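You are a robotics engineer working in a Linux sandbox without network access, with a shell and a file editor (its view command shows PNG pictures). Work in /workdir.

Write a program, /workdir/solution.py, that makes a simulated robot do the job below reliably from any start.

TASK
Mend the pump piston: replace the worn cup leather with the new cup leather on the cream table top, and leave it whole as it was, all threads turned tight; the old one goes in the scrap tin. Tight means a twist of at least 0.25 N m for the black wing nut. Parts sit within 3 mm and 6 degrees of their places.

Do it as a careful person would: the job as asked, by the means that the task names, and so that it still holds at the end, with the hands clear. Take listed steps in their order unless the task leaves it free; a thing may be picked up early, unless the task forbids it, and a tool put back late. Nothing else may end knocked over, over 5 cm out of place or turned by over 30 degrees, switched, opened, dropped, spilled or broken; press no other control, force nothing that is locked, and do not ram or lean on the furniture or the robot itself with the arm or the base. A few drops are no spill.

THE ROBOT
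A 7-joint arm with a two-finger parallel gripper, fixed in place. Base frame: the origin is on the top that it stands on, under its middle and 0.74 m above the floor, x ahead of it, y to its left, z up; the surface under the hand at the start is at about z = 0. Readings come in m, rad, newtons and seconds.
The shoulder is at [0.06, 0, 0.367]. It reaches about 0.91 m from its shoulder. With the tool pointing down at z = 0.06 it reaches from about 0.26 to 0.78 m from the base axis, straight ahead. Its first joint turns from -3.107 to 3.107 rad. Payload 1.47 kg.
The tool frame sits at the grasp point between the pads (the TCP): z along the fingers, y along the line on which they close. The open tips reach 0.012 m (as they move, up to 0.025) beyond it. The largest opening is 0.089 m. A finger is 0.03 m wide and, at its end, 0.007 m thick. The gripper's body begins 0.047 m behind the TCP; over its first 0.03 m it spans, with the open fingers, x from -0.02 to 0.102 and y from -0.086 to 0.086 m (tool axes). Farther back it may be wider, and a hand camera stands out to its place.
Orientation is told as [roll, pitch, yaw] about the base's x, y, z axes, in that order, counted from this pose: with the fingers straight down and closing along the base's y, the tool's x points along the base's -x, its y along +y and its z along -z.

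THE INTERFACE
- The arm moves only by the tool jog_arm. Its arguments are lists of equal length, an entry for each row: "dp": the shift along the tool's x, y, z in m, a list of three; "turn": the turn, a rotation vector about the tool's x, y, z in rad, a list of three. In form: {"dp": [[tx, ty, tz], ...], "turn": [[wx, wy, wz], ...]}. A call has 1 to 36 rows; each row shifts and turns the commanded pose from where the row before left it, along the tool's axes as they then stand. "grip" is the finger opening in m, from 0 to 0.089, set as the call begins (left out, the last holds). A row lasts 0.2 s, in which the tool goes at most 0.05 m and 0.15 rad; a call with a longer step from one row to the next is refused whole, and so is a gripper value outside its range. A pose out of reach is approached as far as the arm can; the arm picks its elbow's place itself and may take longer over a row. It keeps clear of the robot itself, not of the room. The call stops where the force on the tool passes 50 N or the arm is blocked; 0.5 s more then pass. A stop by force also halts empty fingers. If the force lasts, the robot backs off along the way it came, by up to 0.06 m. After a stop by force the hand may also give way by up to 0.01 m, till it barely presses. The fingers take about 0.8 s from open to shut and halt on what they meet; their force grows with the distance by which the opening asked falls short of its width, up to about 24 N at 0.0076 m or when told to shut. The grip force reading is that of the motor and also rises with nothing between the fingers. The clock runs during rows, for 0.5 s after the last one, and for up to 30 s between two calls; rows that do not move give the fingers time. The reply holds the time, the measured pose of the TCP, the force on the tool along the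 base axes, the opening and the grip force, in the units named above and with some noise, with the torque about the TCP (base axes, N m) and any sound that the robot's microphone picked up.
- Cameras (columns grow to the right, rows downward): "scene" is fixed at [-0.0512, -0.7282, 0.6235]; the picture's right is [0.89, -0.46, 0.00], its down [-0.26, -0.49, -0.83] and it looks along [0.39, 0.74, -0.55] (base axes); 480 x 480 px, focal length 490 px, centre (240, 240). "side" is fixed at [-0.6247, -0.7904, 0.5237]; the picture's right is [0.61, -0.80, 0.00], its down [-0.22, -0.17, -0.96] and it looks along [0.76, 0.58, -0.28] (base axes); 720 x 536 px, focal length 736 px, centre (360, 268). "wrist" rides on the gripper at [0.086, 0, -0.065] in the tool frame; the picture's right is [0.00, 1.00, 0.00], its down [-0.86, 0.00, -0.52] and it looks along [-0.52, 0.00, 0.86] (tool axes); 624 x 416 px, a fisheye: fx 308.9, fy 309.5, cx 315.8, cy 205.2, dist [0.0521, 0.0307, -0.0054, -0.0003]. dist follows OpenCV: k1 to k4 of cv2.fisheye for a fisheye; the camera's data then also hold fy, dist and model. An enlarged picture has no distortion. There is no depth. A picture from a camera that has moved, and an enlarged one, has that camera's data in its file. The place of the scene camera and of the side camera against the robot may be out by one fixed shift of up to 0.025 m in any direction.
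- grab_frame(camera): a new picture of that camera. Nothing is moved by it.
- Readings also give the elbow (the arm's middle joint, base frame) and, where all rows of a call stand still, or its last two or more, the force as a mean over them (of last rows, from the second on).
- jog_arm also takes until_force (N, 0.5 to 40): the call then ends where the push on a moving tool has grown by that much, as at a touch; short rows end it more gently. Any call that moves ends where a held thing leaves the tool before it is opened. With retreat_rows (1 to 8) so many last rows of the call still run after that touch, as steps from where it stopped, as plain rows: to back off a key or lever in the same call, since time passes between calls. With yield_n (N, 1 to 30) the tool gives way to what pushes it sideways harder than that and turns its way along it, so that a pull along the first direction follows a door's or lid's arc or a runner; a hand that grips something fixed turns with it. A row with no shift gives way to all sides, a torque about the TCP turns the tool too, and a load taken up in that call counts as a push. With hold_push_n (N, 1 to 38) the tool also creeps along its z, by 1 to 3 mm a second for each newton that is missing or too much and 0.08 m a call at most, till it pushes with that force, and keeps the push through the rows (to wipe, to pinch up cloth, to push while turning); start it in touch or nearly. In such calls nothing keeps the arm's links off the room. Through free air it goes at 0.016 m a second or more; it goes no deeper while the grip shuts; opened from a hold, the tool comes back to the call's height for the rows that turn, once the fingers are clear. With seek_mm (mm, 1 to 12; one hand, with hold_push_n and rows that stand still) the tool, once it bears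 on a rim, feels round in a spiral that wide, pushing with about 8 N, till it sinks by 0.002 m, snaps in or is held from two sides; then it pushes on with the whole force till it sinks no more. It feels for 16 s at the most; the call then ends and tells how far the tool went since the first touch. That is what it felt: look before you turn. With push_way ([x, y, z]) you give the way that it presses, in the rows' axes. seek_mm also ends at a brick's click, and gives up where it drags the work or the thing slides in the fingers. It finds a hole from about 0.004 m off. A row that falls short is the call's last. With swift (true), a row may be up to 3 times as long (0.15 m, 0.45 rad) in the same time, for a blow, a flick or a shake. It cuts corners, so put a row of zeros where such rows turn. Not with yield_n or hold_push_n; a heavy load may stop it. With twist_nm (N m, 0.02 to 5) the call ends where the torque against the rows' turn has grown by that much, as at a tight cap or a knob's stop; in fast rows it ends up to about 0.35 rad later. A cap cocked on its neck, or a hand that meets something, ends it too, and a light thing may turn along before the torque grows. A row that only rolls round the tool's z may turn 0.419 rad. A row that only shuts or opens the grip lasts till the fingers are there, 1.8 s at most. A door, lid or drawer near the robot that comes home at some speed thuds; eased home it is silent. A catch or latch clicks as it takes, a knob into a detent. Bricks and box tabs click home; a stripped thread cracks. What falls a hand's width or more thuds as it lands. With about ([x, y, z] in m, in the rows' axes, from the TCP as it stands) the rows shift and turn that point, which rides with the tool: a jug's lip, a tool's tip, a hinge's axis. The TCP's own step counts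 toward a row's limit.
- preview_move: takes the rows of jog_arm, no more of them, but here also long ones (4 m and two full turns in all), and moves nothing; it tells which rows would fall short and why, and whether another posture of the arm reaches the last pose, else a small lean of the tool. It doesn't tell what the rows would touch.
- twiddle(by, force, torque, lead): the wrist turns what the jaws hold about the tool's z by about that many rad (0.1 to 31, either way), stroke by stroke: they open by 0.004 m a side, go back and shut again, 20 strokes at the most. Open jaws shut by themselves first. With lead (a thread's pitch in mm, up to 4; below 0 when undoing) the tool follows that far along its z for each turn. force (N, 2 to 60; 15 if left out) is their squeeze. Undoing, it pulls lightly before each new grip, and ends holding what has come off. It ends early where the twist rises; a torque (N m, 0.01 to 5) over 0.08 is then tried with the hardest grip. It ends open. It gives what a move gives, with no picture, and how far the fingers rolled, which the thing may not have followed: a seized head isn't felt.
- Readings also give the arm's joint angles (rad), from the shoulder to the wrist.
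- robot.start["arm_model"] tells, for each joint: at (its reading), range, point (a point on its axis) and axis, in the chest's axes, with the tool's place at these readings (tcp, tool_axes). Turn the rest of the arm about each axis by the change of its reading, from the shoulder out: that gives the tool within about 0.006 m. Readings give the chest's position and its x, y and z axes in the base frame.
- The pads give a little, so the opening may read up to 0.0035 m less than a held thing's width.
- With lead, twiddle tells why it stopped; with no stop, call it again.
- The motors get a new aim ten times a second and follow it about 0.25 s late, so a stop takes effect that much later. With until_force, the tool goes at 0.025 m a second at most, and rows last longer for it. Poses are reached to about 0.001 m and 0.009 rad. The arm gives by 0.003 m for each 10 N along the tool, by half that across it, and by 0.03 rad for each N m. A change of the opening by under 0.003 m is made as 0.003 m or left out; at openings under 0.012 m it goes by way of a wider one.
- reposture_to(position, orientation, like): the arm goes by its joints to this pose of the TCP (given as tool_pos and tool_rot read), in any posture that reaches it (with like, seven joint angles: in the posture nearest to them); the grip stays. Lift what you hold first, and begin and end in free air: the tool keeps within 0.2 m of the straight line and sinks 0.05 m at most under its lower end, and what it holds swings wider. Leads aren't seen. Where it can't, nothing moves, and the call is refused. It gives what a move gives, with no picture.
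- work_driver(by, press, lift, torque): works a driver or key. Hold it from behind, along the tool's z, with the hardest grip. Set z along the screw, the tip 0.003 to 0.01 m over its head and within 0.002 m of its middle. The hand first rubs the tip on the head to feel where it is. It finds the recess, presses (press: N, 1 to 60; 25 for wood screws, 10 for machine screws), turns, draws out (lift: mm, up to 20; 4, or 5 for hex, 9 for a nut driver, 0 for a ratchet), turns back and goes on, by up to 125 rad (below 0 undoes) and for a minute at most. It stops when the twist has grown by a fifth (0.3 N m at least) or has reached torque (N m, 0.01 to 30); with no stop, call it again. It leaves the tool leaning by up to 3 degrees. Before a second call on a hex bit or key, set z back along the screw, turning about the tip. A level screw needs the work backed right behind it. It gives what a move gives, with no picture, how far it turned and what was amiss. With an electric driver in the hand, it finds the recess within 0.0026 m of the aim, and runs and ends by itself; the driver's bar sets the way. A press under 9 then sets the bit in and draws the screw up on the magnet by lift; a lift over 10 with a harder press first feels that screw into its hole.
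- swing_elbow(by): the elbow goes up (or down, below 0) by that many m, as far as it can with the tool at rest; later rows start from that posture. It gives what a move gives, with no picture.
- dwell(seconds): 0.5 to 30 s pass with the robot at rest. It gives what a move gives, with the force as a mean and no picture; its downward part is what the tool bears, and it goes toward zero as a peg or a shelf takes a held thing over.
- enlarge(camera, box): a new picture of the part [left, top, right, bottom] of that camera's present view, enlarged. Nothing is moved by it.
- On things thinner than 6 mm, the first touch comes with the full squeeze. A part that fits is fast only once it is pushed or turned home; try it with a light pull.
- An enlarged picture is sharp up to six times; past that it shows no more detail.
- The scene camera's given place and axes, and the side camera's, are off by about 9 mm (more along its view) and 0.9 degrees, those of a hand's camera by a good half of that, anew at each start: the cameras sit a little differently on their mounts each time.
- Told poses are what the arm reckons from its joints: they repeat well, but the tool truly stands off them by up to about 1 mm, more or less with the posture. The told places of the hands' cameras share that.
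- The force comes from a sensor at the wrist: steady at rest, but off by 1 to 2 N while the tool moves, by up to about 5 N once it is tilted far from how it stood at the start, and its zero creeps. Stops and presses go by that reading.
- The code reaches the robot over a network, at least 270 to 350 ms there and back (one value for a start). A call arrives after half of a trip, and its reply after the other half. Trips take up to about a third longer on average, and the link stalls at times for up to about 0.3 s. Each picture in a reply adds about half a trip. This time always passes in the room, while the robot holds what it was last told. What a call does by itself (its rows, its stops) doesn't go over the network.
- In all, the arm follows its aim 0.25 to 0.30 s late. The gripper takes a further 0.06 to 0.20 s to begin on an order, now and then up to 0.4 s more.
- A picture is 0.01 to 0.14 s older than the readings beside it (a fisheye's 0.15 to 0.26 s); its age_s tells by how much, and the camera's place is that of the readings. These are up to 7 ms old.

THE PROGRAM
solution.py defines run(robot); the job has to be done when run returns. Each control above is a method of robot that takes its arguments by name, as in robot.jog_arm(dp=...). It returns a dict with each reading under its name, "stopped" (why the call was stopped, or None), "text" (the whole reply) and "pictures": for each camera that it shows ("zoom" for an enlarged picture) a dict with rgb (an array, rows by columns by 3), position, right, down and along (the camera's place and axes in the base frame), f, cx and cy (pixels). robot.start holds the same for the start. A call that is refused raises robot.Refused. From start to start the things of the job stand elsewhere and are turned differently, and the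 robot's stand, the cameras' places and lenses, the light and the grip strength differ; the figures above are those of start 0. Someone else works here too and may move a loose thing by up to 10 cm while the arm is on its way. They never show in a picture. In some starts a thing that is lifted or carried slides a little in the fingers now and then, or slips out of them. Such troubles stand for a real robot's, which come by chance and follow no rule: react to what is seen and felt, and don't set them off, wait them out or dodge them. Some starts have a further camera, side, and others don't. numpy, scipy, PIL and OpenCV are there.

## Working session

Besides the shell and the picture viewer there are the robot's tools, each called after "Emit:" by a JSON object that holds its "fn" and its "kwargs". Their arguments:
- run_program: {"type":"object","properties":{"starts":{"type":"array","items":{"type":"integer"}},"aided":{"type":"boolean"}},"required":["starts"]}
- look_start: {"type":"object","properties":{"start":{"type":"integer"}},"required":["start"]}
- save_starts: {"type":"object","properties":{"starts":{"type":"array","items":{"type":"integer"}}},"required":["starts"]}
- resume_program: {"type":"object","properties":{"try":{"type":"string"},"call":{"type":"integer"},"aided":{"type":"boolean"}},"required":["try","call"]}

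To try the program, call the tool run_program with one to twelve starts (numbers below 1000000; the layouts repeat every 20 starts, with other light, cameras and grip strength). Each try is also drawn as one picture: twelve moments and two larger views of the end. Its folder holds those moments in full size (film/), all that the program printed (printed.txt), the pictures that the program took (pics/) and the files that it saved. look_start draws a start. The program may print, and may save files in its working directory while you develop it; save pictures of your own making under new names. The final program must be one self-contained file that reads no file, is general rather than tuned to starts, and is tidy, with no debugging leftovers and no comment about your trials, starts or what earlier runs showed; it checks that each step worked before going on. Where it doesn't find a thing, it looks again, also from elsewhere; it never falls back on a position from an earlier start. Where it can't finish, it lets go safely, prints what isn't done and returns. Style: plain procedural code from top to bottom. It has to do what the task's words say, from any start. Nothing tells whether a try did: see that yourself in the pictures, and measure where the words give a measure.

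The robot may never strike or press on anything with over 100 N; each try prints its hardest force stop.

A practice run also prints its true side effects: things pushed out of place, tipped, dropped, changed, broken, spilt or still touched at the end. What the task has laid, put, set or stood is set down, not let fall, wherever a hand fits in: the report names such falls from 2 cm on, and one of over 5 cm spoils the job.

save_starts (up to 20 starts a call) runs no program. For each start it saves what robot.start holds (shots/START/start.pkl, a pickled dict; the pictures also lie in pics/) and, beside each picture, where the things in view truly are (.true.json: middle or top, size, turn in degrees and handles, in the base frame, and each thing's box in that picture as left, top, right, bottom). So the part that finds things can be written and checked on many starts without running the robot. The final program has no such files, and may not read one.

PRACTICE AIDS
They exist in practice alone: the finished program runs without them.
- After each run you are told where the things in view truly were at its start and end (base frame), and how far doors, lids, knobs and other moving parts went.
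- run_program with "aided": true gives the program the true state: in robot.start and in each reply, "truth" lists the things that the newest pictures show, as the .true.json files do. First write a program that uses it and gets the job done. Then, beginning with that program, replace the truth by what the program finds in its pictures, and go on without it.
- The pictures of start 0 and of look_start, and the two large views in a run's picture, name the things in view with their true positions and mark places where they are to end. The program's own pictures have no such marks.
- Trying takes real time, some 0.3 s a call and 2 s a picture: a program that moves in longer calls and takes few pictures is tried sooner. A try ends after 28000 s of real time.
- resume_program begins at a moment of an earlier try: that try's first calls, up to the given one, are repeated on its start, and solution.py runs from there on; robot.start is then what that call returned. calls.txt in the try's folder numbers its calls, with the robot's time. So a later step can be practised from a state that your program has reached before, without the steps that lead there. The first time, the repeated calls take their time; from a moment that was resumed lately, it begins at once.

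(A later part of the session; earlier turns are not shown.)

View /tmp/m_scene0.png

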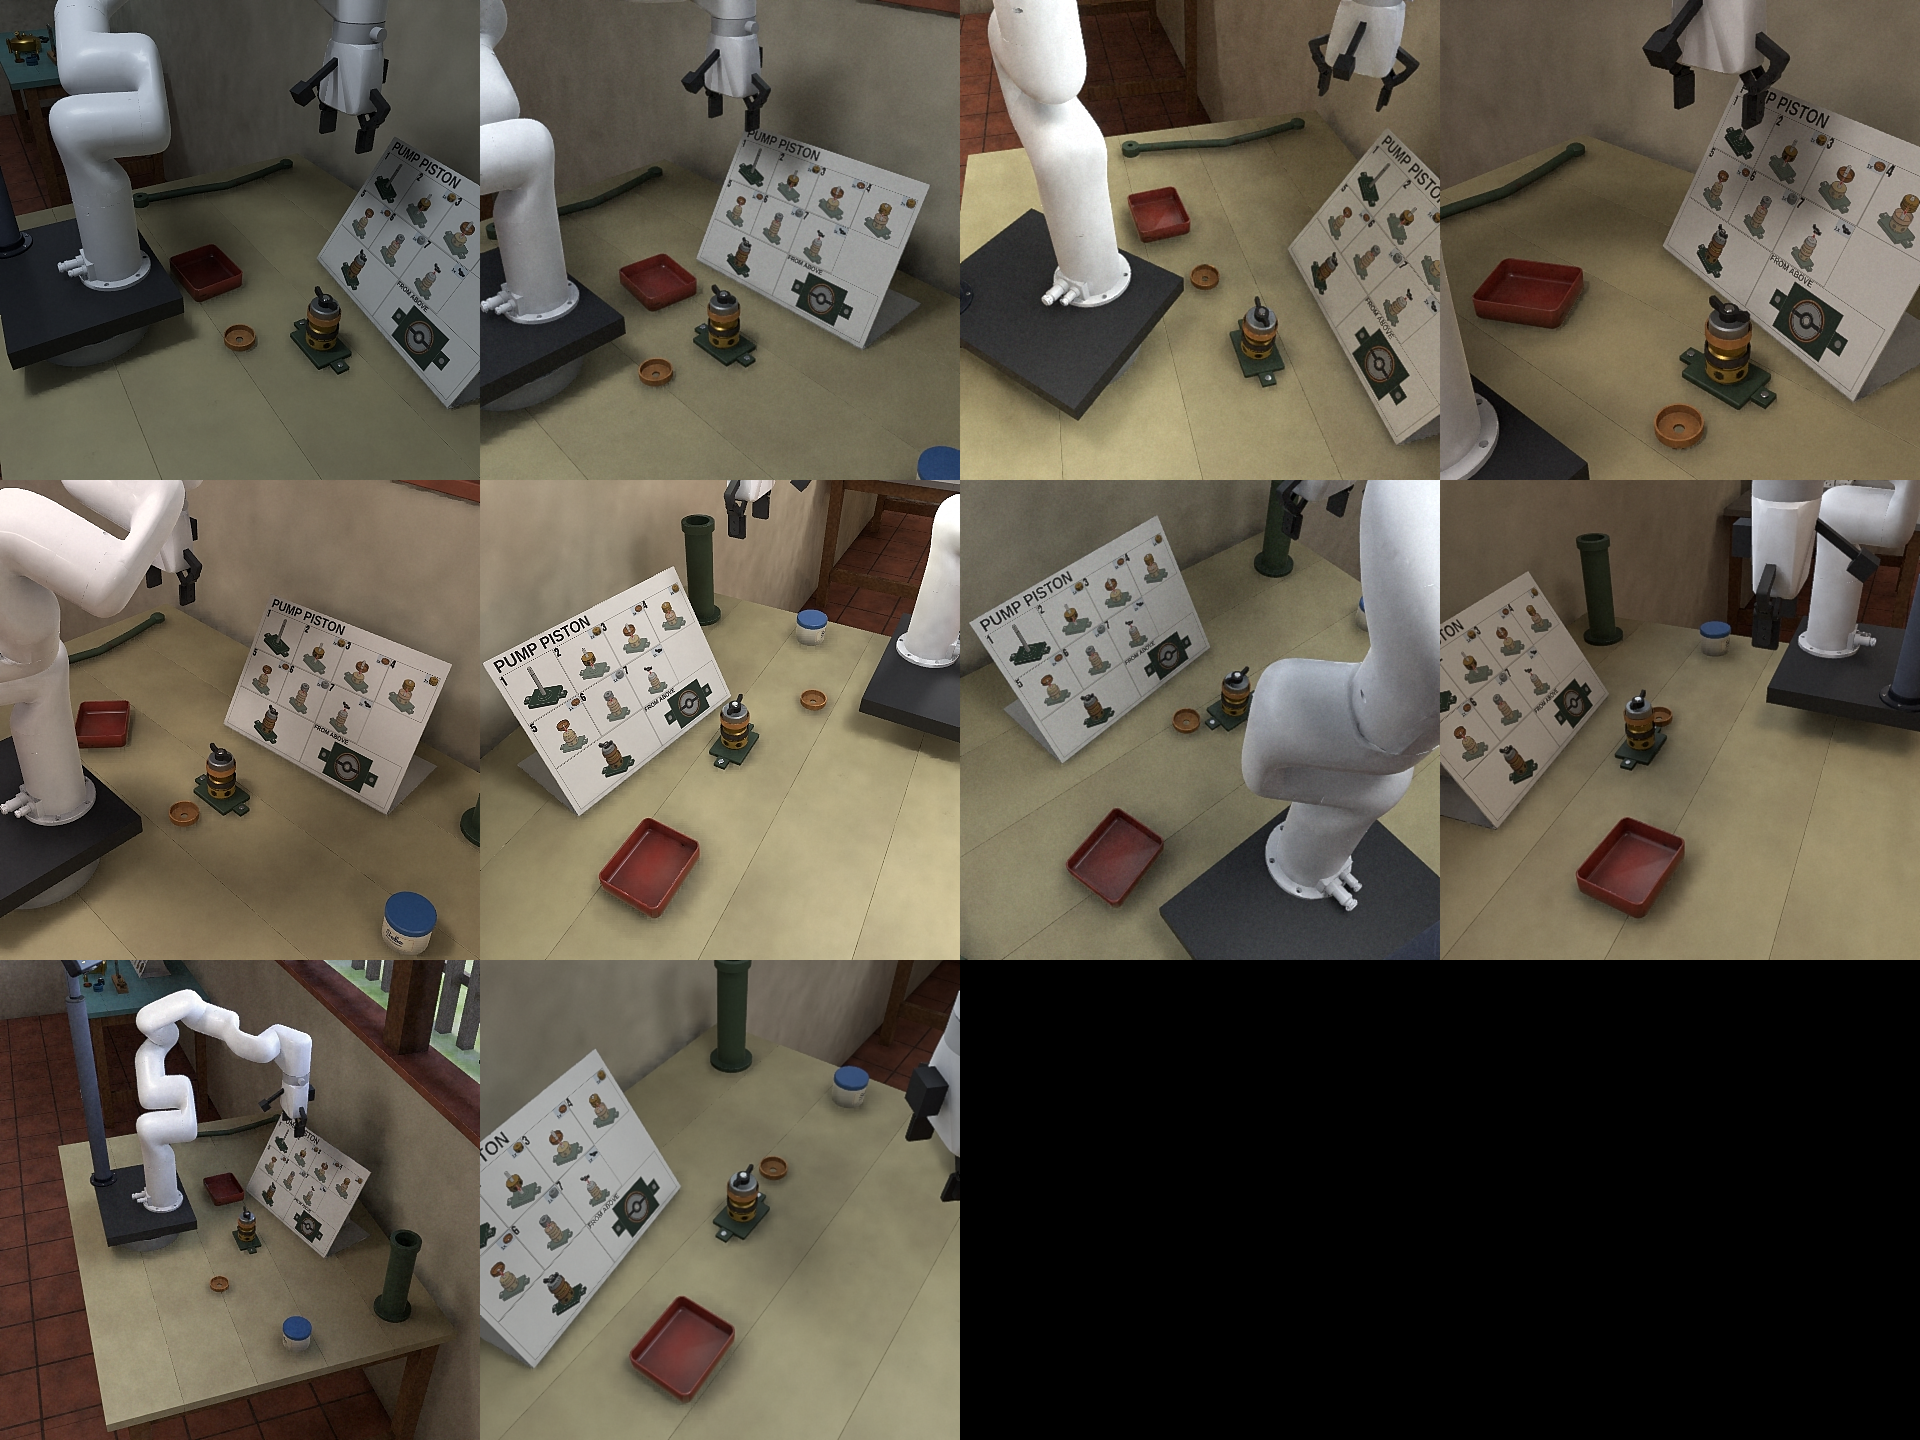

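View /tmp/m_scene1.png

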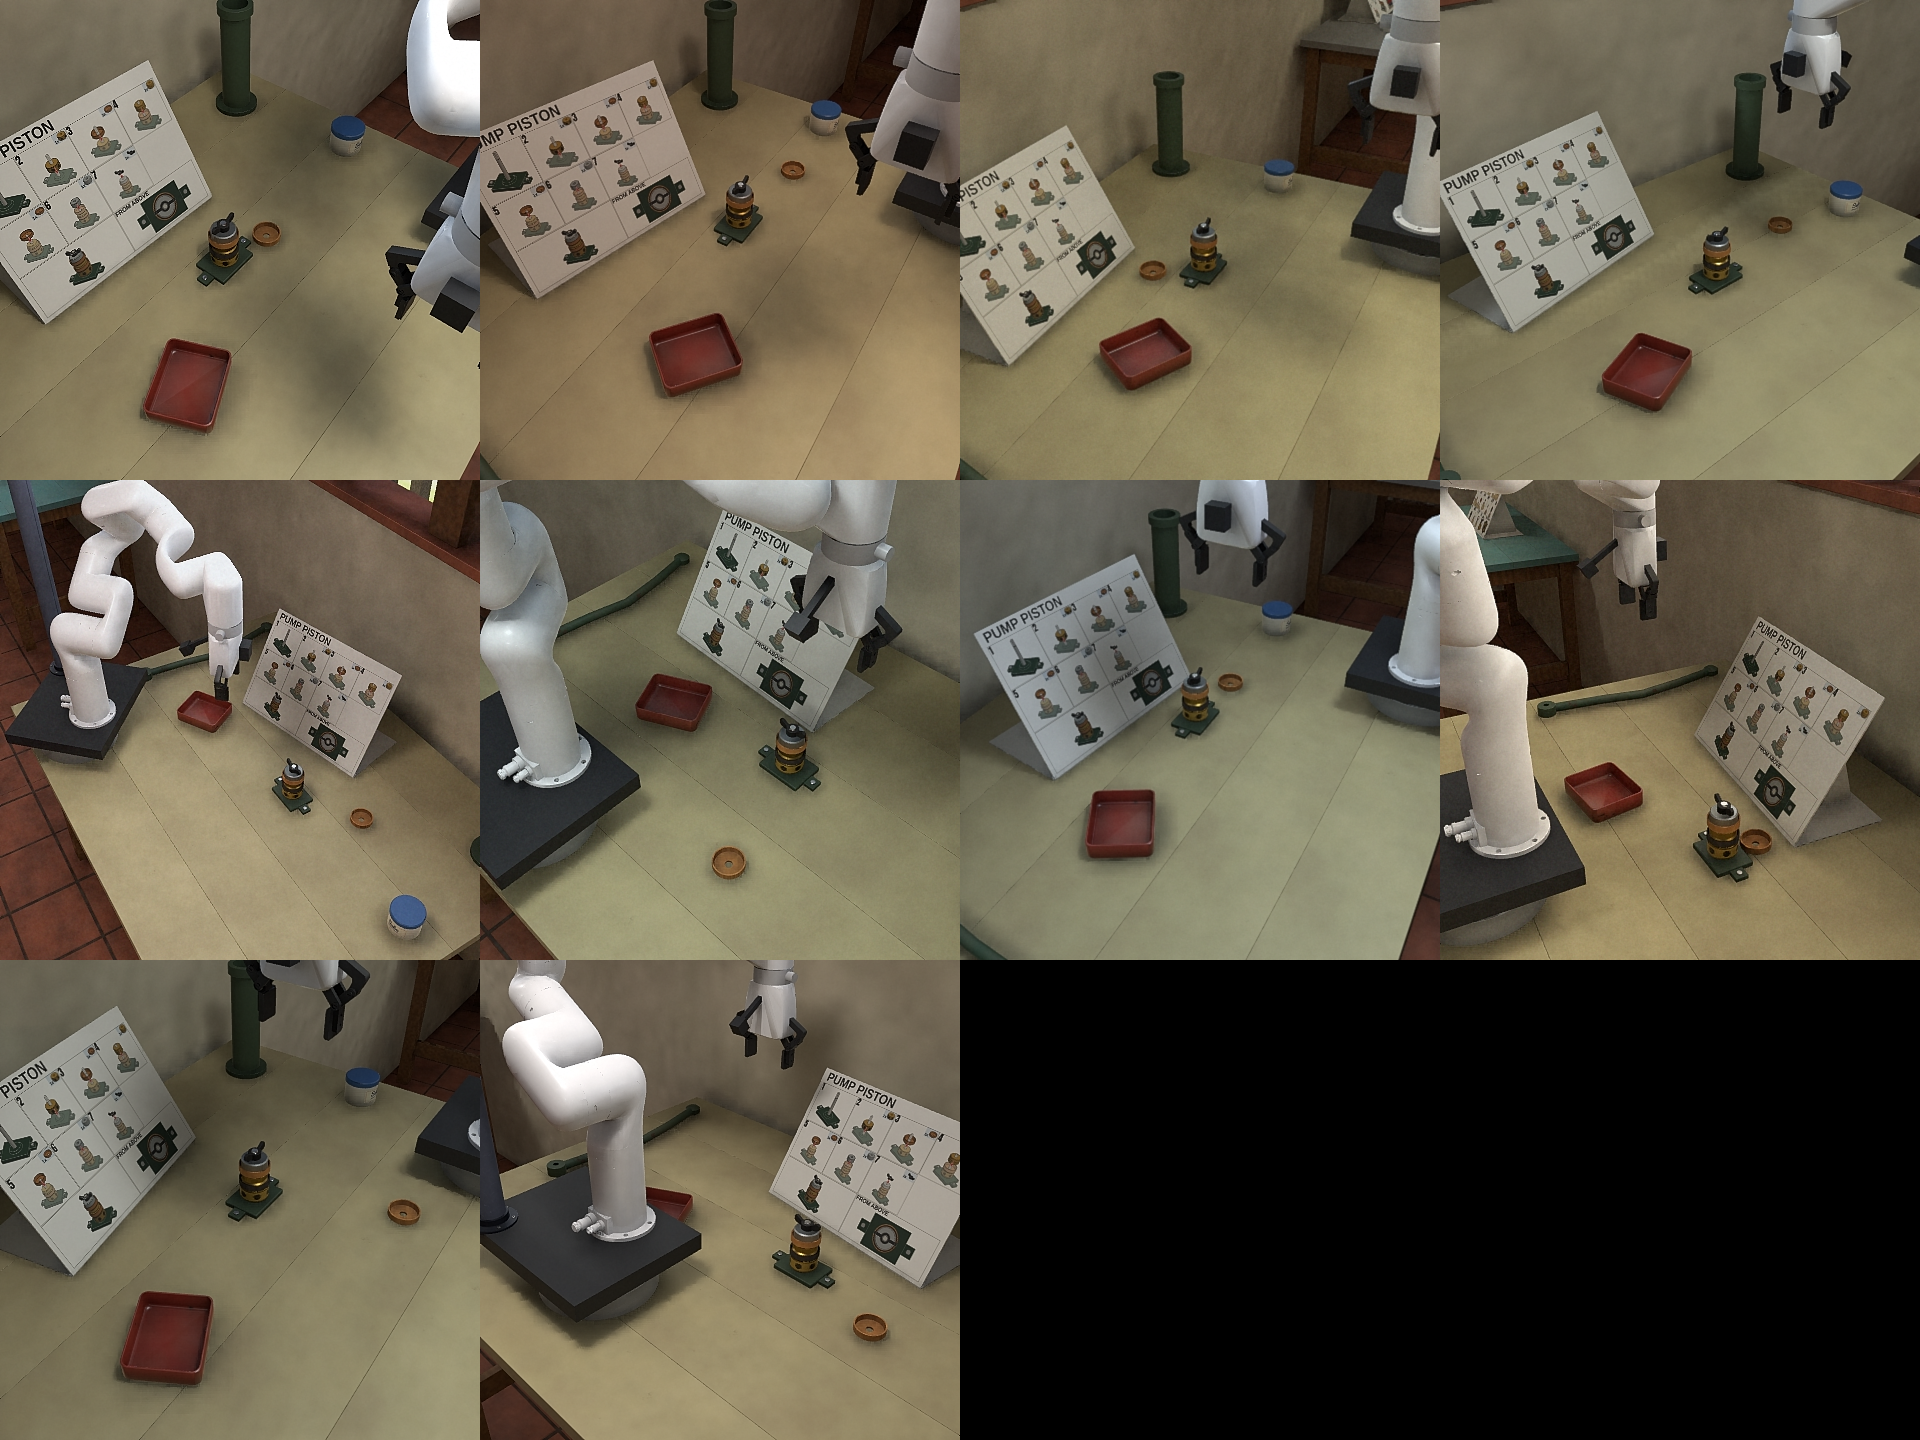

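```bash
mkdir -p /workdir/dev; cd /workdir; cat > dev/base.py <<'EOF'
import numpy as np, cv2, pickle, time
from scipy.spatial.transform import Rotation as Rot
DOWN = np.diag([-1.0, 1.0, -1.0])
S = {}
def rot_of(rpy): return Rot.from_euler('xyz', rpy).as_matrix() @ DOWN
def tool(yaw, pitch=0.0): return rot_of([0, pitch, yaw])
def begin(robot):
    S['robot']=robot; r=robot.start; S['r']=r
    S['p']=np.array(r['tool_pos']); S['R']=rot_of(r['tool_rot'])
def rows(p0,R0,p1,R1,step=0.04,ang=0.13):
    w=Rot.from_matrix(R0.T@R1).as_rotvec()
    n=max(1,int(np.ceil(max(np.linalg.norm(p1-p0)/step,np.linalg.norm(w)/ang))))
    dp=[];tu=[];R=R0
    for i in range(n):
        dp.append((R.T@(p1-p0)/n).tolist()); tu.append((w/n).tolist()); R=R@Rot.from_rotvec(w/n).as_matrix()
    return dp,tu
def go(p,R=None,step=0.04,ang=0.13,still=0,**kw):
    p=np.array(p,float); R=S['R'] if R is None else R
    dp,tu=rows(S['p'],S['R'],p,R,step,ang)
    dp+=[[0,0,0]]*still; tu+=[[0,0,0]]*still
    for i in range(0,len(dp),36):
        r=S['robot'].jog_arm(dp=dp[i:i+36],turn=tu[i:i+36],**kw)
    S['p']=p;S['R']=R;S['r']=r
    if r['stopped']:
        S['p']=np.array(r['tool_pos']); S['R']=rot_of(r['tool_rot'])
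    return r
def brief(r): return {k:r.get(k) for k in ('time','tool_pos','tool_rot','force','ft_torque','gripper_width','grasp_force','stopped')}
def truth(name,r=None):
    r=r or S['r']
    t=r['truth']; t=t['things'] if isinstance(t,dict) else t
    return [x for x in t if x['name']==name and 'centre' in x]
EOF
cat dev/base.py > solution.py; cat >> solution.py <<'EOF'
def run(robot):
    begin(robot)
    print(robot.start['truth'])
    c=np.array(truth('valve cage')[0]['centre'])
    robot.enlarge(camera='side',box=[400,190,660,410])
    r=robot.enlarge(camera='scene',box=[285,280,365,380])
    print({k:(v if k!='rgb' else v.shape) for k,v in r['pictures']['zoom'].items()}, r.keys())
    t=time.time()
    r=go([c[0],c[1],0.22],tool(0))
    print(time.time()-t, r['text'], r.keys(), r['pictures'].keys())
    r=robot.enlarge(camera='wrist',box=[200,80,420,300])
    print({k:(v if k!='rgb' else v.shape) for k,v in r['pictures']['zoom'].items()}, r['text'])
    r=go([c[0],c[1],0.155],tool(0))
    print(r['text'])
    r=robot.enlarge(camera='wrist',box=[200,80,420,300])
    print({k:(v if k!='rgb' else v.shape) for k,v in r['pictures']['zoom'].items()})
    r=go([c[0]+0.06,c[1],0.2],tool(0))
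    r=robot.enlarge(camera='wrist',box=[200,0,420,220])
    r=go([c[0]-0.02,c[1],0.22],tool(np.pi/2))
    r=go([c[0],c[1]-0.07,0.16],tool(np.pi/2))
    r=go([c[0],c[1]-0.07,0.09],tool(np.pi/2,-0.5))
    print(r['text'])
    r=robot.enlarge(camera='wrist',box=[200,120,420,340])
    r=robot.grab_frame(camera='scene')
    print(r['text'], r.keys())
    r=go([c[0],c[1]-0.07,0.2],tool(np.pi/2))
EOF
```

```text
(no output)
```

Emit:
{"fn": "run_program", "kwargs": {"starts": [0], "aided": true}}

```text
start 0: the program ran to its end; ended at 17 s after 14 calls; force stops 0; side effects: none; picture: runs/002_start0/film.png
truly, at the start (base frame, m): valve cage middle [0.34, -0.25, 0.028], turned -90.0 degrees; cup leather middle [0.221, -0.172, 0.008], turned 17.0 degrees; brass spacer middle [0.34, -0.25, 0.057], turned -90.0 degrees; cup leather middle [0.34, -0.25, 0.077], turned -90.0 degrees; iron keeper middle [0.34, -0.25, 0.086], turned -90.0 degrees; black wing nut middle [0.34, -0.25, 0.108], turned -90.0 degrees; worn cup leather middle [0.34, -0.25, 0.048], turned -90.0 degrees; scrap tin top [0.242, 0.02, 0.004], turned -86.0 degrees; pump piston leaflet middle [0.555, -0.252, 0.133], turned -97.0 degrees; scrap tin middle [0.242, 0.02, 0.018], turned -86.0 degrees
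truly, at the end (base frame, m): valve cage middle [0.34, -0.25, 0.028], turned -90.0 degrees; cup leather middle [0.221, -0.172, 0.008], turned 17.0 degrees; brass spacer middle [0.34, -0.25, 0.057], turned -90.0 degrees; cup leather middle [0.34, -0.25, 0.077], turned -90.0 degrees; iron keeper middle [0.34, -0.25, 0.086], turned -90.0 degrees; black wing nut middle [0.34, -0.25, 0.108], turned -90.0 degrees; worn cup leather middle [0.34, -0.25, 0.048], turned -90.0 degrees; scrap tin top [0.242, 0.02, 0.004], turned -86.0 degrees; pump piston leaflet middle [0.555, -0.252, 0.133], turned -97.0 degrees; tallow pot middle [0.34, -0.68, 0.031], turned -90.0 degrees; scrap tin middle [0.242, 0.02, 0.018], turned -86.0 degrees
.4644,  0.    ]), 'down': array([-0.2568, -0.4897, -0.8332]), 'along': array([ 0.3869,  0.738 , -0.5529]), 'f': 2351.5, 'cx': -168.0, 'cy': -192.0, 'age_s': 0.094, 'rgb': (480, 480, 3)} dict_keys(['stopped', 'text', '4.80 times; it has an f, cx and cy of its own', 'truth', 'pictures'])
1.248403787612915 time: 2.9
tool_pos: [0.3395, -0.2498, 0.2197]
tool_rot: [0.005, -0.002, 0.002]
force: [0.0, 0.2, -0.1]
ft_torque: [-0.03, -0.01, 0.0]
gripper_width: 0.0887
grasp_force: 0.0
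joint angles: [-2.161, -0.764, 1.361, 2.47, 0.88, 1.08, 1.742]
elbow: [0.2108, 0.133, 0.586]
joints allow a turn about the tool's z of: [1.396, -5.411]
chest position: [-0.0, 0.0001, 0.3668]
chest axes: [[1.0, 0.0, 0.0], [0.0, 1.0, 0.0], [0.0, 0.0, 1.0]] dict_keys(['stopped', 'text', 'time', 'tool_pos', 'tool_rot', 'force', 'ft_torque', 'gripper_width', 'grasp_force', 'joint angles', 'elbow', "joints allow a turn about the tool's z of", 'chest position', 'chest axes', 'truth', 'pictures']) dict_keys([])
{'position': array([ 0.2529, -0.2505,  0.2846]), 'right': array([-8.0e-04,  1.0e+00,  1.7e-03]), 'down': array([ 8.561e-01, -1.000e-04,  5.168e-01]), 'along': array([ 0.5168,  0.0019, -0.8561]), 'f': 805.5, 'cx': 329.4, 'cy': 357.7, 'age_s': 0.175, 'rgb': (624, 624, 3)} 2.61 times; it has an f, cx and cy of its own
time: 4.7
tool_pos: [0.3397, -0.2503, 0.1553]
tool_rot: [0.002, 0.0, 0.0]
force: [0.1, -0.1, 0.3]
ft_torque: [0.01, 0.02, 0.0]
gripper_width: 0.0887
grasp_force: 0.0
joint angles: [-2.32, -0.738, 1.627, 2.503, 1.023, 0.909, 1.679]
elbow: [0.234, 0.1101, 0.5821]
joints allow a turn about the tool's z of: [1.396, -5.411]
chest position: [-0.0, 0.0001, 0.3668]
chest axes: [[1.0, 0.0, 0.0], [0.0, 1.0, 0.0], [0.0, 0.0, 1.0]]
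{'position': array([ 0.253 , -0.2506,  0.2198]), 'right': array([-6.0e-04,  1.0e+00,  1.1e-03]), 'down': array([ 8.562e-01, -1.000e-04,  5.167e-01]), 'along': array([ 0.5167,  0.0012, -0.8562]), 'f': 805.5, 'cx': 329.4, 'cy': 357.7, 'age_s': 0.178, 'rgb': (624, 624, 3)}
time: 13.7
tool_pos: [0.3391, -0.3197, 0.09]
tool_rot: [0.007, -0.496, 1.569]
force: [-0.3, 0.0, -0.1]
ft_torque: [0.01, -0.03, -0.03]
gripper_width: 0.0887
grasp_force: 0.0
joint angles: [-3.056, -1.403, 1.742, 1.897, 1.353, 1.84, -0.218]
elbow: [0.3541, -0.0271, 0.407]
joints allow a turn about the tool's z of: [3.142, -2.793]
chest position: [-0.0, 0.0001, 0.3668]
chest axes: [[1.0, 0.0, 0.0], [0.0, 1.0, 0.0], [0.0, 0.0, 1.0]]
taken dict_keys(['stopped', 'text', 'taken', 'truth', 'pictures'])
```

```bash
cd /workdir; ls runs/002_start0 runs/002_start0/*/; cat runs/002_start0/calls.txt; cat > dev/mont.py <<'EOF'
import sys
from PIL import Image, ImageDraw
def mont(files,out,cols=3,size=None):
    ims=[Image.open(f).convert('RGB') if isinstance(f,str) else Image.fromarray(f) for f in files]
    if size: ims=[im.resize((size,int(im.size[1]*size/im.size[0])),Image.LANCZOS) for im in ims]
    w=max(i.size[0] for i in ims);h=max(i.size[1] for i in ims)
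    M=Image.new('RGB',(w*cols,h*((len(ims)+cols-1)//cols)))
    for i,im in enumerate(ims):
        M.paste(im,((i%cols)*w,(i//cols)*h))
        ImageDraw.Draw(M).text(((i%cols)*w+3,(i//cols)*h+3),files[i].split('/')[-1] if isinstance(files[i],str) else str(i),fill=(255,255,0))
    M.save(out)
if __name__=='__main__':
    mont(sys.argv[4:],sys.argv[1],int(sys.argv[2]),int(sys.argv[3]))
EOF
python3 dev/mont.py /tmp/a.png 3 0 runs/002_start0/pics/*zoom*.png
```

```text
runs/002_start0:
calls.txt
film
film.png
pics
printed.txt
solution.py

runs/002_start0/film/:
00_0s.png
01_0s.png
02_5s.png
03_5s.png
04_5s.png
05_11s.png
06_11s.png
07_15s.png
08_15s.png
09_15s.png
10_17s.png
11_17s.png

runs/002_start0/pics/:
000_scene.json
000_scene.png
000_side.json
000_side.png
000_wrist.json
000_wrist.png
001_zoom.json
001_zoom.png
002_zoom.json
002_zoom.png
004_zoom.json
004_zoom.png
006_zoom.json
006_zoom.png
009_zoom.json
009_zoom.png
014_zoom.json
014_zoom.png
015_scene.json
015_scene.png
1 0.2 s enlarge
2 0.8 s enlarge
3 2.9 s jog_arm
4 3.2 s enlarge
5 4.7 s jog_arm
6 5.0 s enlarge
7 6.5 s jog_arm
8 6.8 s enlarge
9 10.5 s jog_arm
10 12.0 s jog_arm
11 13.7 s jog_arm
12 14.1 s enlarge
13 14.6 s grab_frame
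14 17.2 s jog_arm
```

View /tmp/a.png

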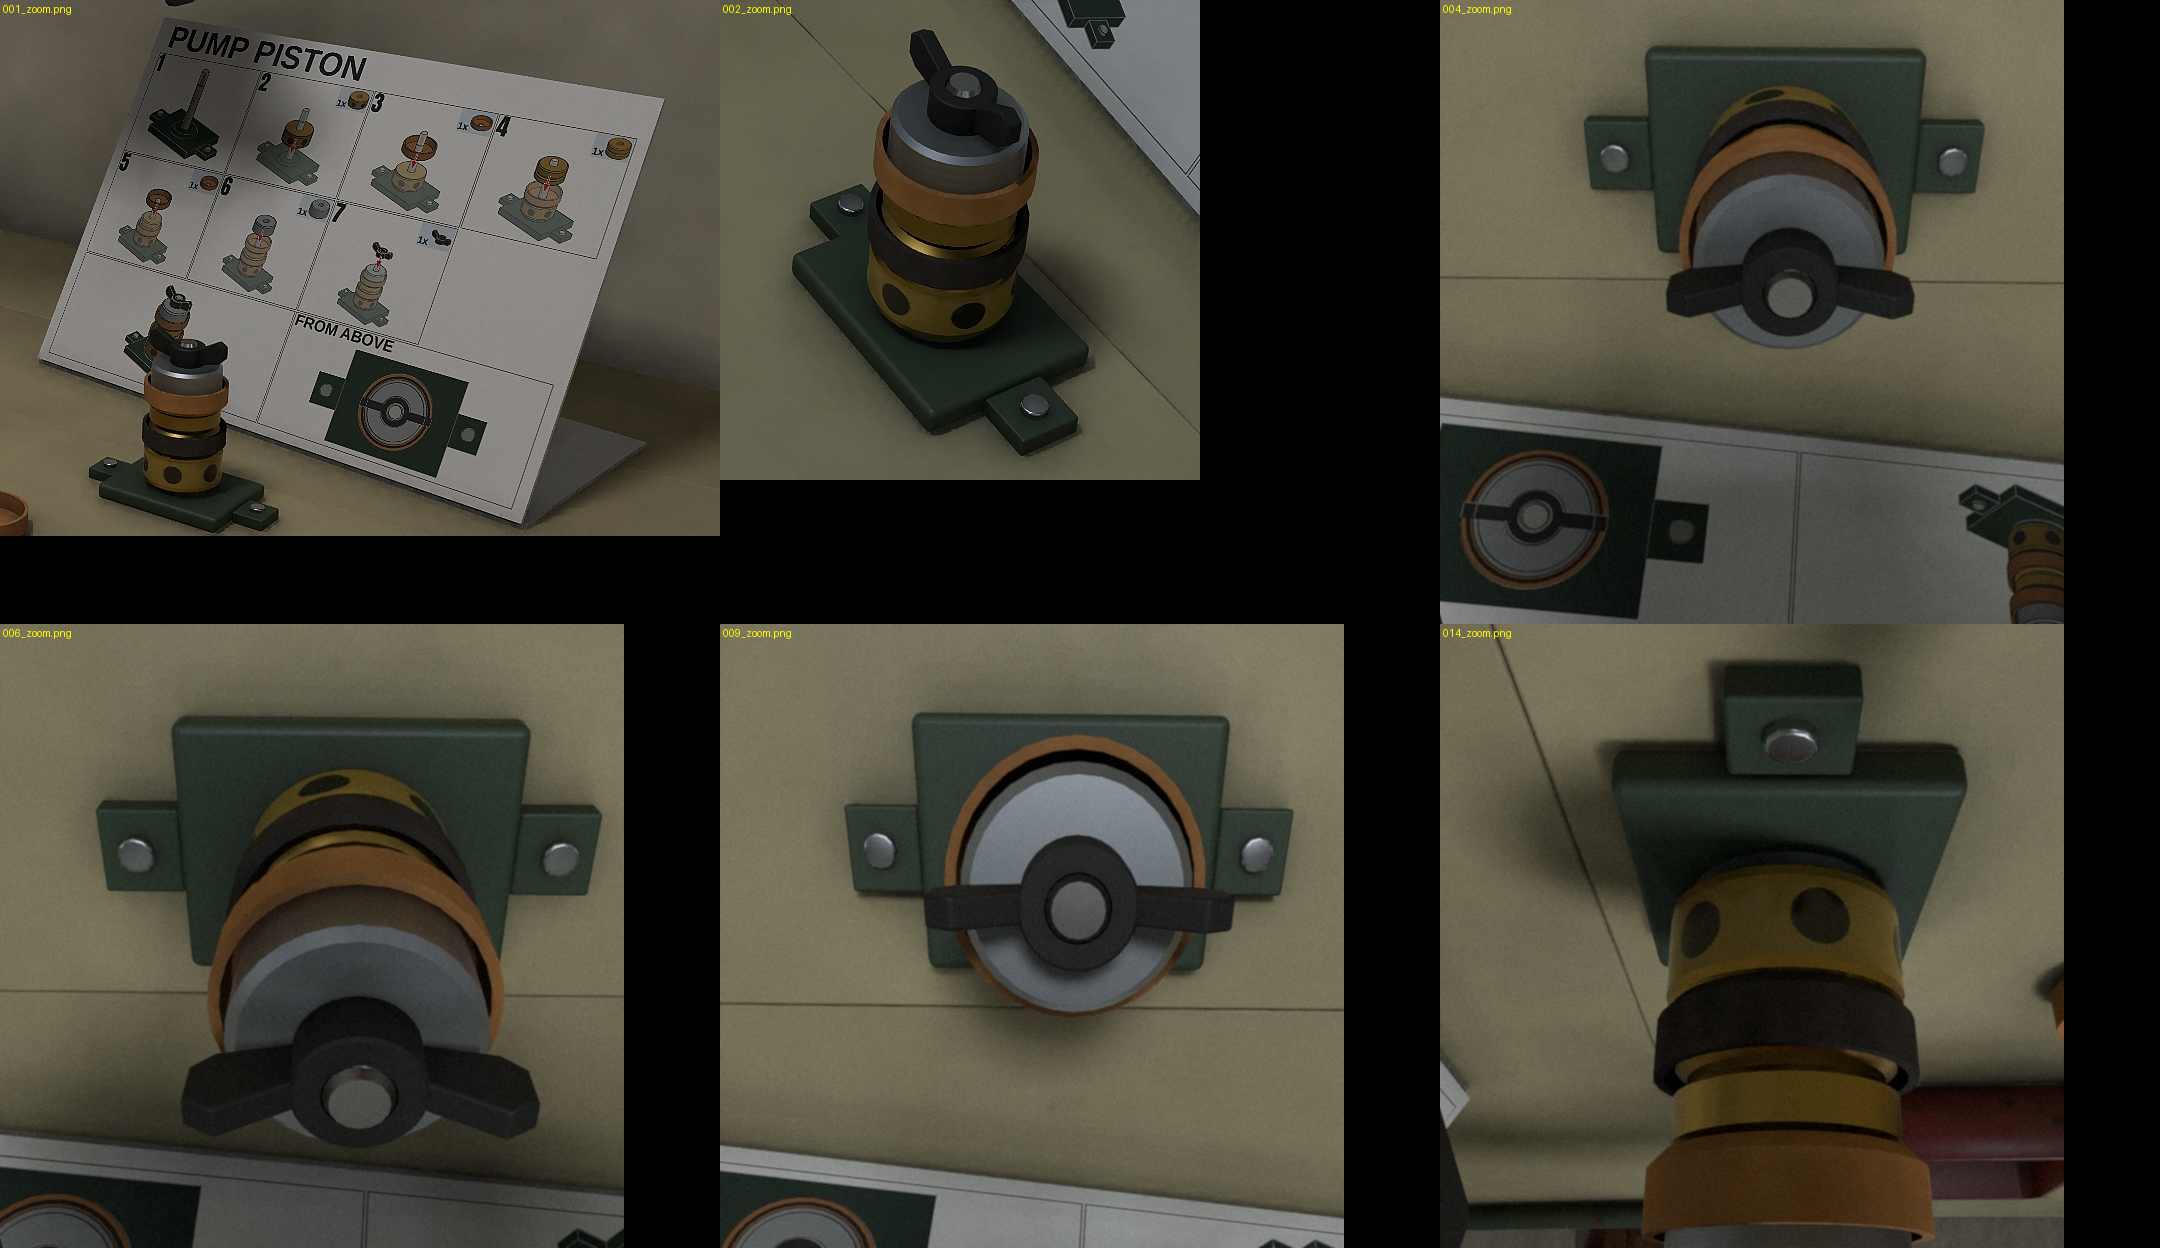

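```bash
cd /workdir; cat dev/base.py > solution.py; cat >> solution.py <<'EOF'
def nut():
    r=S['robot'].grab_frame(camera='scene'); t=truth('black wing nut',r)
    return [(x['centre'],x['yaw'],x['tilt']) for x in t]
def run(robot):
    begin(robot)
    c=np.array(truth('valve cage')[0]['centre'])
    r=go([c[0],c[1],0.2],tool(0))
    r=go([c[0],c[1],0.126],tool(-1.0),grip=0.07)
    print(r['text'])
    r=go([c[0],c[1],0.126],tool(0),grip=0.07,still=3)
    print(brief(r))
    r=go(S['p'],grip=0.0,still=4)
    print(r['text'])
    robot.enlarge(camera='scene',box=[285,260,365,360])
    robot.grab_frame(camera='wrist')
    for i in range(10):
        r=go(S['p'],tool(0.1*(i+1)),ang=0.05)
        print(brief(r))
    print(nut())
    for i in range(7):
        r=go(S['p'],tool(1.0+0.3*(i+1)),still=2)
        print(brief(r))
    print(nut())
    r=go(S['p'],grip=0.07,still=3)
    r=go(S['p'],tool(1.5))
    r=go(S['p'],tool(0))
    r=go(S['p'],grip=0.0,still=4)
    r=robot.twiddle(by=-6.28,force=30,lead=-2.0)
    print(r['text']); print(nut())
EOF
```

```text
(no output)
```

Emit:
{"fn": "run_program", "kwargs": {"starts": [0], "aided": true}}

```text
start 0: the program ran to its end; ended at 77 s after 31 calls; force stops 1, the hardest at 50 N; side effects: none; picture: runs/003_start0/film.png
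truly, at the start (base frame, m): valve cage middle [0.34, -0.25, 0.028], turned -90.0 degrees; cup leather middle [0.221, -0.172, 0.008], turned 17.0 degrees; brass spacer middle [0.34, -0.25, 0.057], turned -90.0 degrees; cup leather middle [0.34, -0.25, 0.077], turned -90.0 degrees; iron keeper middle [0.34, -0.25, 0.086], turned -90.0 degrees; black wing nut middle [0.34, -0.25, 0.108], turned -90.0 degrees; worn cup leather middle [0.34, -0.25, 0.048], turned -90.0 degrees; scrap tin top [0.242, 0.02, 0.004], turned -86.0 degrees; pump piston leaflet middle [0.555, -0.252, 0.133], turned -97.0 degrees; scrap tin middle [0.242, 0.02, 0.018], turned -86.0 degrees
truly, at the end (base frame, m): valve cage middle [0.34, -0.25, 0.028], turned -90.0 degrees; cup leather middle [0.221, -0.172, 0.008], turned 17.0 degrees; brass spacer middle [0.34, -0.25, 0.057], turned -90.0 degrees; cup leather middle [0.34, -0.25, 0.078], turned -90.0 degrees; iron keeper middle [0.34, -0.25, 0.086], turned -90.0 degrees; black wing nut middle [0.34, -0.25, 0.111], turned 98.0 degrees; worn cup leather middle [0.34, -0.25, 0.048], turned -90.0 degrees; scrap tin top [0.242, 0.02, 0.004], turned -86.0 degrees; pump piston leaflet middle [0.555, -0.252, 0.133], turned -97.0 degrees; scrap tin middle [0.242, 0.02, 0.018], turned -86.0 degrees; tallow pot middle [0.34, -0.68, 0.031], turned -90.0 degrees
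d': None}
{'time': 23.8, 'tool_pos': [0.3401, -0.2491, 0.1255], 'tool_rot': [-0.002, 0.004, 0.906], 'force': [2.0, 2.7, 0.1], 'ft_torque': [-0.01, -0.03, -0.05], 'gripper_width': 0.056, 'grasp_force': 22.9, 'stopped': None}
{'time': 25.0, 'tool_pos': [0.3401, -0.2491, 0.1255], 'tool_rot': [-0.002, 0.002, 1.005], 'force': [1.8, 3.2, 0.1], 'ft_torque': [0.01, -0.02, -0.05], 'gripper_width': 0.056, 'grasp_force': 23.0, 'stopped': None}
[([0.34, -0.25, 0.108], -22.0, 0)]
{'time': 27.4, 'tool_pos': [0.3399, -0.249, 0.1256], 'tool_rot': [-0.002, 0.003, 1.301], 'force': [0.2, 4.1, 0.0], 'ft_torque': [0.03, -0.05, -0.03], 'gripper_width': 0.056, 'grasp_force': 23.5, 'stopped': None}
{'time': 29.3, 'tool_pos': [0.3396, -0.2491, 0.1255], 'tool_rot': [-0.002, 0.004, 1.602], 'force': [-0.4, 4.8, 1.8], 'ft_torque': [0.04, -0.03, -0.03], 'gripper_width': 0.056, 'grasp_force': 23.0, 'stopped': None}
{'time': 31.2, 'tool_pos': [0.3395, -0.2491, 0.1256], 'tool_rot': [0.0, 0.007, 1.901], 'force': [-1.6, 2.3, 0.9], 'ft_torque': [0.19, -0.17, -0.04], 'gripper_width': 0.056, 'grasp_force': 23.2, 'stopped': None}
{'time': 33.1, 'tool_pos': [0.3394, -0.2492, 0.1255], 'tool_rot': [0.003, 0.003, 2.204], 'force': [-1.2, 2.1, 0.0], 'ft_torque': [-0.16, 0.24, 0.02], 'gripper_width': 0.056, 'grasp_force': 22.9, 'stopped': None}
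{'time': 35.0, 'tool_pos': [0.3393, -0.2493, 0.1256], 'tool_rot': [0.001, 0.007, 2.501], 'force': [-2.2, 0.2, 0.0], 'ft_torque': [0.14, -0.12, -0.05], 'gripper_width': 0.056, 'grasp_force': 23.4, 'stopped': None}
{'time': 36.9, 'tool_pos': [0.3393, -0.2495, 0.1256], 'tool_rot': [0.003, 0.001, 2.8], 'force': [-3.1, 3.5, 1.0], 'ft_torque': [0.01, 0.05, -0.05], 'gripper_width': 0.056, 'grasp_force': 23.0, 'stopped': None}
{'time': 38.7, 'tool_pos': [0.3393, -0.2495, 0.1256], 'tool_rot': [0.004, -0.002, 3.096], 'force': [-3.7, 3.3, 1.1], 'ft_torque': [-0.01, 0.04, -0.02], 'gripper_width': 0.056, 'grasp_force': 23.3, 'stopped': None}
[([0.34, -0.25, 0.109], 98.0, 0)]
time: 76.7
tool_pos: [0.3397, -0.2493, 0.1276]
tool_rot: [0.014, 0.002, -3.14]
force: [0.0, -0.2, 0.2]
mean force: [0.02, -0.16, 0.17]
ft_torque: [0.03, 0.01, 0.0]
gripper_width: 0.07
grasp_force: 0.1
joint angles: [-2.522, -0.419, 1.892, 2.557, 0.768, 0.572, -1.281]
elbow: [0.1979, 0.0371, 0.6277]
chest position: [-0.0, 0.0001, 0.3668]
chest axes: [[1.0, 0.0, 0.0], [0.0, 1.0, 0.0], [0.0, 0.0, 1.0]]
stops so far: 1, the hardest at 50 N
fingers rolled: -6.283
strokes: 3
[([0.34, -0.25, 0.111], 98.0, 0)]
```

```bash
cd /workdir; cat $(ls -d runs/* | tail -1)/printed.txt
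```

```text
time: 4.4
tool_pos: [0.3392, -0.2504, 0.1263]
tool_rot: [-0.002, 0.002, -1.0]
force: [-0.1, -0.1, 0.0]
ft_torque: [0.01, -0.01, 0.01]
gripper_width: 0.07
grasp_force: 0.0
joint angles: [-2.374, -0.946, 1.702, 2.485, 1.241, 1.014, 2.564]
elbow: [0.27, 0.13, 0.5327]
joints allow a turn about the tool's z of: [0.524, -6.283]
chest position: [-0.0, 0.0001, 0.3668]
chest axes: [[1.0, 0.0, 0.0], [0.0, 1.0, 0.0], [0.0, 0.0, 1.0]]
{'time': 7.5, 'tool_pos': [0.3395, -0.2507, 0.1267], 'tool_rot': [-0.002, 0.0, -0.002], 'force': [0.3, 0.0, 0.0], 'ft_torque': [0.01, 0.04, 0.0], 'gripper_width': 0.07, 'grasp_force': 0.0, 'stopped': None}
time: 9.8
tool_pos: [0.3399, -0.2498, 0.1266]
tool_rot: [0.005, -0.002, 0.0]
force: [1.0, 3.4, 0.7]
mean force: [0.64, 2.33, 0.79]
ft_torque: [0.02, 0.02, 0.02]
gripper_width: 0.056
grasp_force: 23.5
joint angles: [-2.398, -0.81, 1.74, 2.494, 1.152, 0.902, 1.607]
elbow: [0.2558, 0.1099, 0.5631]
joints allow a turn about the tool's z of: [1.571, -5.236]
chest position: [-0.0, 0.0001, 0.3668]
chest axes: [[1.0, 0.0, 0.0], [0.0, 1.0, 0.0], [0.0, 0.0, 1.0]]
{'time': 12.5, 'tool_pos': [0.3406, -0.2497, 0.1251], 'tool_rot': [0.014, 0.0, 0.098], 'force': [0.9, -1.4, 0.1], 'ft_torque': [0.29, 0.01, 0.06], 'gripper_width': 0.056, 'grasp_force': 23.0, 'stopped': 'stopped in row 2: the force on the tool passed its limit at 50 N (the readings are from after the stop); the commanded pose is now the measured one'}
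{'time': 14.0, 'tool_pos': [0.3406, -0.2495, 0.1252], 'tool_rot': [0.002, 0.0, 0.203], 'force': [1.3, -1.4, 0.1], 'ft_torque': [0.31, 0.12, -0.03], 'gripper_width': 0.056, 'grasp_force': 22.7, 'stopped': None}
{'time': 15.5, 'tool_pos': [0.3406, -0.2494, 0.1253], 'tool_rot': [0.0, 0.002, 0.298], 'force': [1.2, -2.0, 0.1], 'ft_torque': [0.38, 0.12, -0.04], 'gripper_width': 0.056, 'grasp_force': 23.2, 'stopped': None}
{'time': 16.7, 'tool_pos': [0.3405, -0.2493, 0.1253], 'tool_rot': [0.0, 0.002, 0.4], 'force': [2.5, 1.1, 0.0], 'ft_torque': [0.36, 0.14, -0.04], 'gripper_width': 0.056, 'grasp_force': 22.6, 'stopped': None}
{'time': 18.2, 'tool_pos': [0.3405, -0.2492, 0.1253], 'tool_rot': [0.0, 0.004, 0.499], 'force': [2.4, 1.7, 0.0], 'ft_torque': [0.13, 0.01, -0.02], 'gripper_width': 0.056, 'grasp_force': 23.0, 'stopped': None}
{'time': 19.5, 'tool_pos': [0.3404, -0.2492, 0.1253], 'tool_rot': [-0.002, 0.004, 0.604], 'force': [1.9, 1.8, 0.1], 'ft_torque': [0.17, -0.04, -0.03], 'gripper_width': 0.056, 'grasp_force': 22.8, 'stopped': None}
{'time': 21.0, 'tool_pos': [0.3403, -0.2492, 0.1255], 'tool_rot': [-0.001, 0.004, 0.7], 'force': [1.9, 1.7, 0.1], 'ft_torque': [0.07, -0.09, -0.04], 'gripper_width': 0.056, 'grasp_force': 23.0, 'stopped': None}
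{'time': 22.2, 'tool_pos': [0.3402, -0.2492, 0.1255], 'tool_rot': [-0.002, 0.002, 0.803], 'force': [2.0, 3.2, 0.0], 'ft_torque': [-0.01, -0.01, -0.04], 'gripper_width': 0.056, 'grasp_force': 22.9, 'stopped': None}
{'time': 23.8, 'tool_pos': [0.3401, -0.2491, 0.1255], 'tool_rot': [-0.002, 0.004, 0.906], 'force': [2.0, 2.7, 0.1], 'ft_torque': [-0.01, -0.03, -0.05], 'gripper_width': 0.056, 'grasp_force': 22.9, 'stopped': None}
{'time': 25.0, 'tool_pos': [0.3401, -0.2491, 0.1255], 'tool_rot': [-0.002, 0.002, 1.005], 'force': [1.8, 3.2, 0.1], 'ft_torque': [0.01, -0.02, -0.05], 'gripper_width': 0.056, 'grasp_force': 23.0, 'stopped': None}
[([0.34, -0.25, 0.108], -22.0, 0)]
{'time': 27.4, 'tool_pos': [0.3399, -0.249, 0.1256], 'tool_rot': [-0.002, 0.003, 1.301], 'force': [0.2, 4.1, 0.0], 'ft_torque': [0.03, -0.05, -0.03], 'gripper_width': 0.056, 'grasp_force': 23.5, 'stopped': None}
{'time': 29.3, 'tool_pos': [0.3396, -0.2491, 0.1255], 'tool_rot': [-0.002, 0.004, 1.602], 'force': [-0.4, 4.8, 1.8], 'ft_torque': [0.04, -0.03, -0.03], 'gripper_width': 0.056, 'grasp_force': 23.0, 'stopped': None}
{'time': 31.2, 'tool_pos': [0.3395, -0.2491, 0.1256], 'tool_rot': [0.0, 0.007, 1.901], 'force': [-1.6, 2.3, 0.9], 'ft_torque': [0.19, -0.17, -0.04], 'gripper_width': 0.056, 'grasp_force': 23.2, 'stopped': None}
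{'time': 33.1, 'tool_pos': [0.3394, -0.2492, 0.1255], 'tool_rot': [0.003, 0.003, 2.204], 'force': [-1.2, 2.1, 0.0], 'ft_torque': [-0.16, 0.24, 0.02], 'gripper_width': 0.056, 'grasp_force': 22.9, 'stopped': None}
{'time': 35.0, 'tool_pos': [0.3393, -0.2493, 0.1256], 'tool_rot': [0.001, 0.007, 2.501], 'force': [-2.2, 0.2, 0.0], 'ft_torque': [0.14, -0.12, -0.05], 'gripper_width': 0.056, 'grasp_force': 23.4, 'stopped': None}
{'time': 36.9, 'tool_pos': [0.3393, -0.2495, 0.1256], 'tool_rot': [0.003, 0.001, 2.8], 'force': [-3.1, 3.5, 1.0], 'ft_torque': [0.01, 0.05, -0.05], 'gripper_width': 0.056, 'grasp_force': 23.0, 'stopped': None}
{'time': 38.7, 'tool_pos': [0.3393, -0.2495, 0.1256], 'tool_rot': [0.004, -0.002, 3.096], 'force': [-3.7, 3.3, 1.1], 'ft_torque': [-0.01, 0.04, -0.02], 'gripper_width': 0.056, 'grasp_force': 23.3, 'stopped': None}
[([0.34, -0.25, 0.109], 98.0, 0)]
time: 76.7
tool_pos: [0.3397, -0.2493, 0.1276]
tool_rot: [0.014, 0.002, -3.14]
force: [0.0, -0.2, 0.2]
mean force: [0.02, -0.16, 0.17]
ft_torque: [0.03, 0.01, 0.0]
gripper_width: 0.07
grasp_force: 0.1
joint angles: [-2.522, -0.419, 1.892, 2.557, 0.768, 0.572, -1.281]
elbow: [0.1979, 0.0371, 0.6277]
chest position: [-0.0, 0.0001, 0.3668]
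chest axes: [[1.0, 0.0, 0.0], [0.0, 1.0, 0.0], [0.0, 0.0, 1.0]]
stops so far: 1, the hardest at 50 N
fingers rolled: -6.283
strokes: 3
[([0.34, -0.25, 0.111], 98.0, 0)]
```

```bash
cd /workdir; ls runs/003_start0/pics; python3 dev/mont.py /tmp/a.png 3 0 runs/003_start0/pics/*zoom*.png runs/003_start0/pics/0*[1-9]_wrist.png
```

```text
000_scene.json
000_scene.png
000_side.json
000_side.png
000_wrist.json
000_wrist.png
006_zoom.json
006_zoom.png
007_wrist.json
007_wrist.png
021_scene.json
021_scene.png
031_scene.json
031_scene.png
040_scene.json
040_scene.png
```

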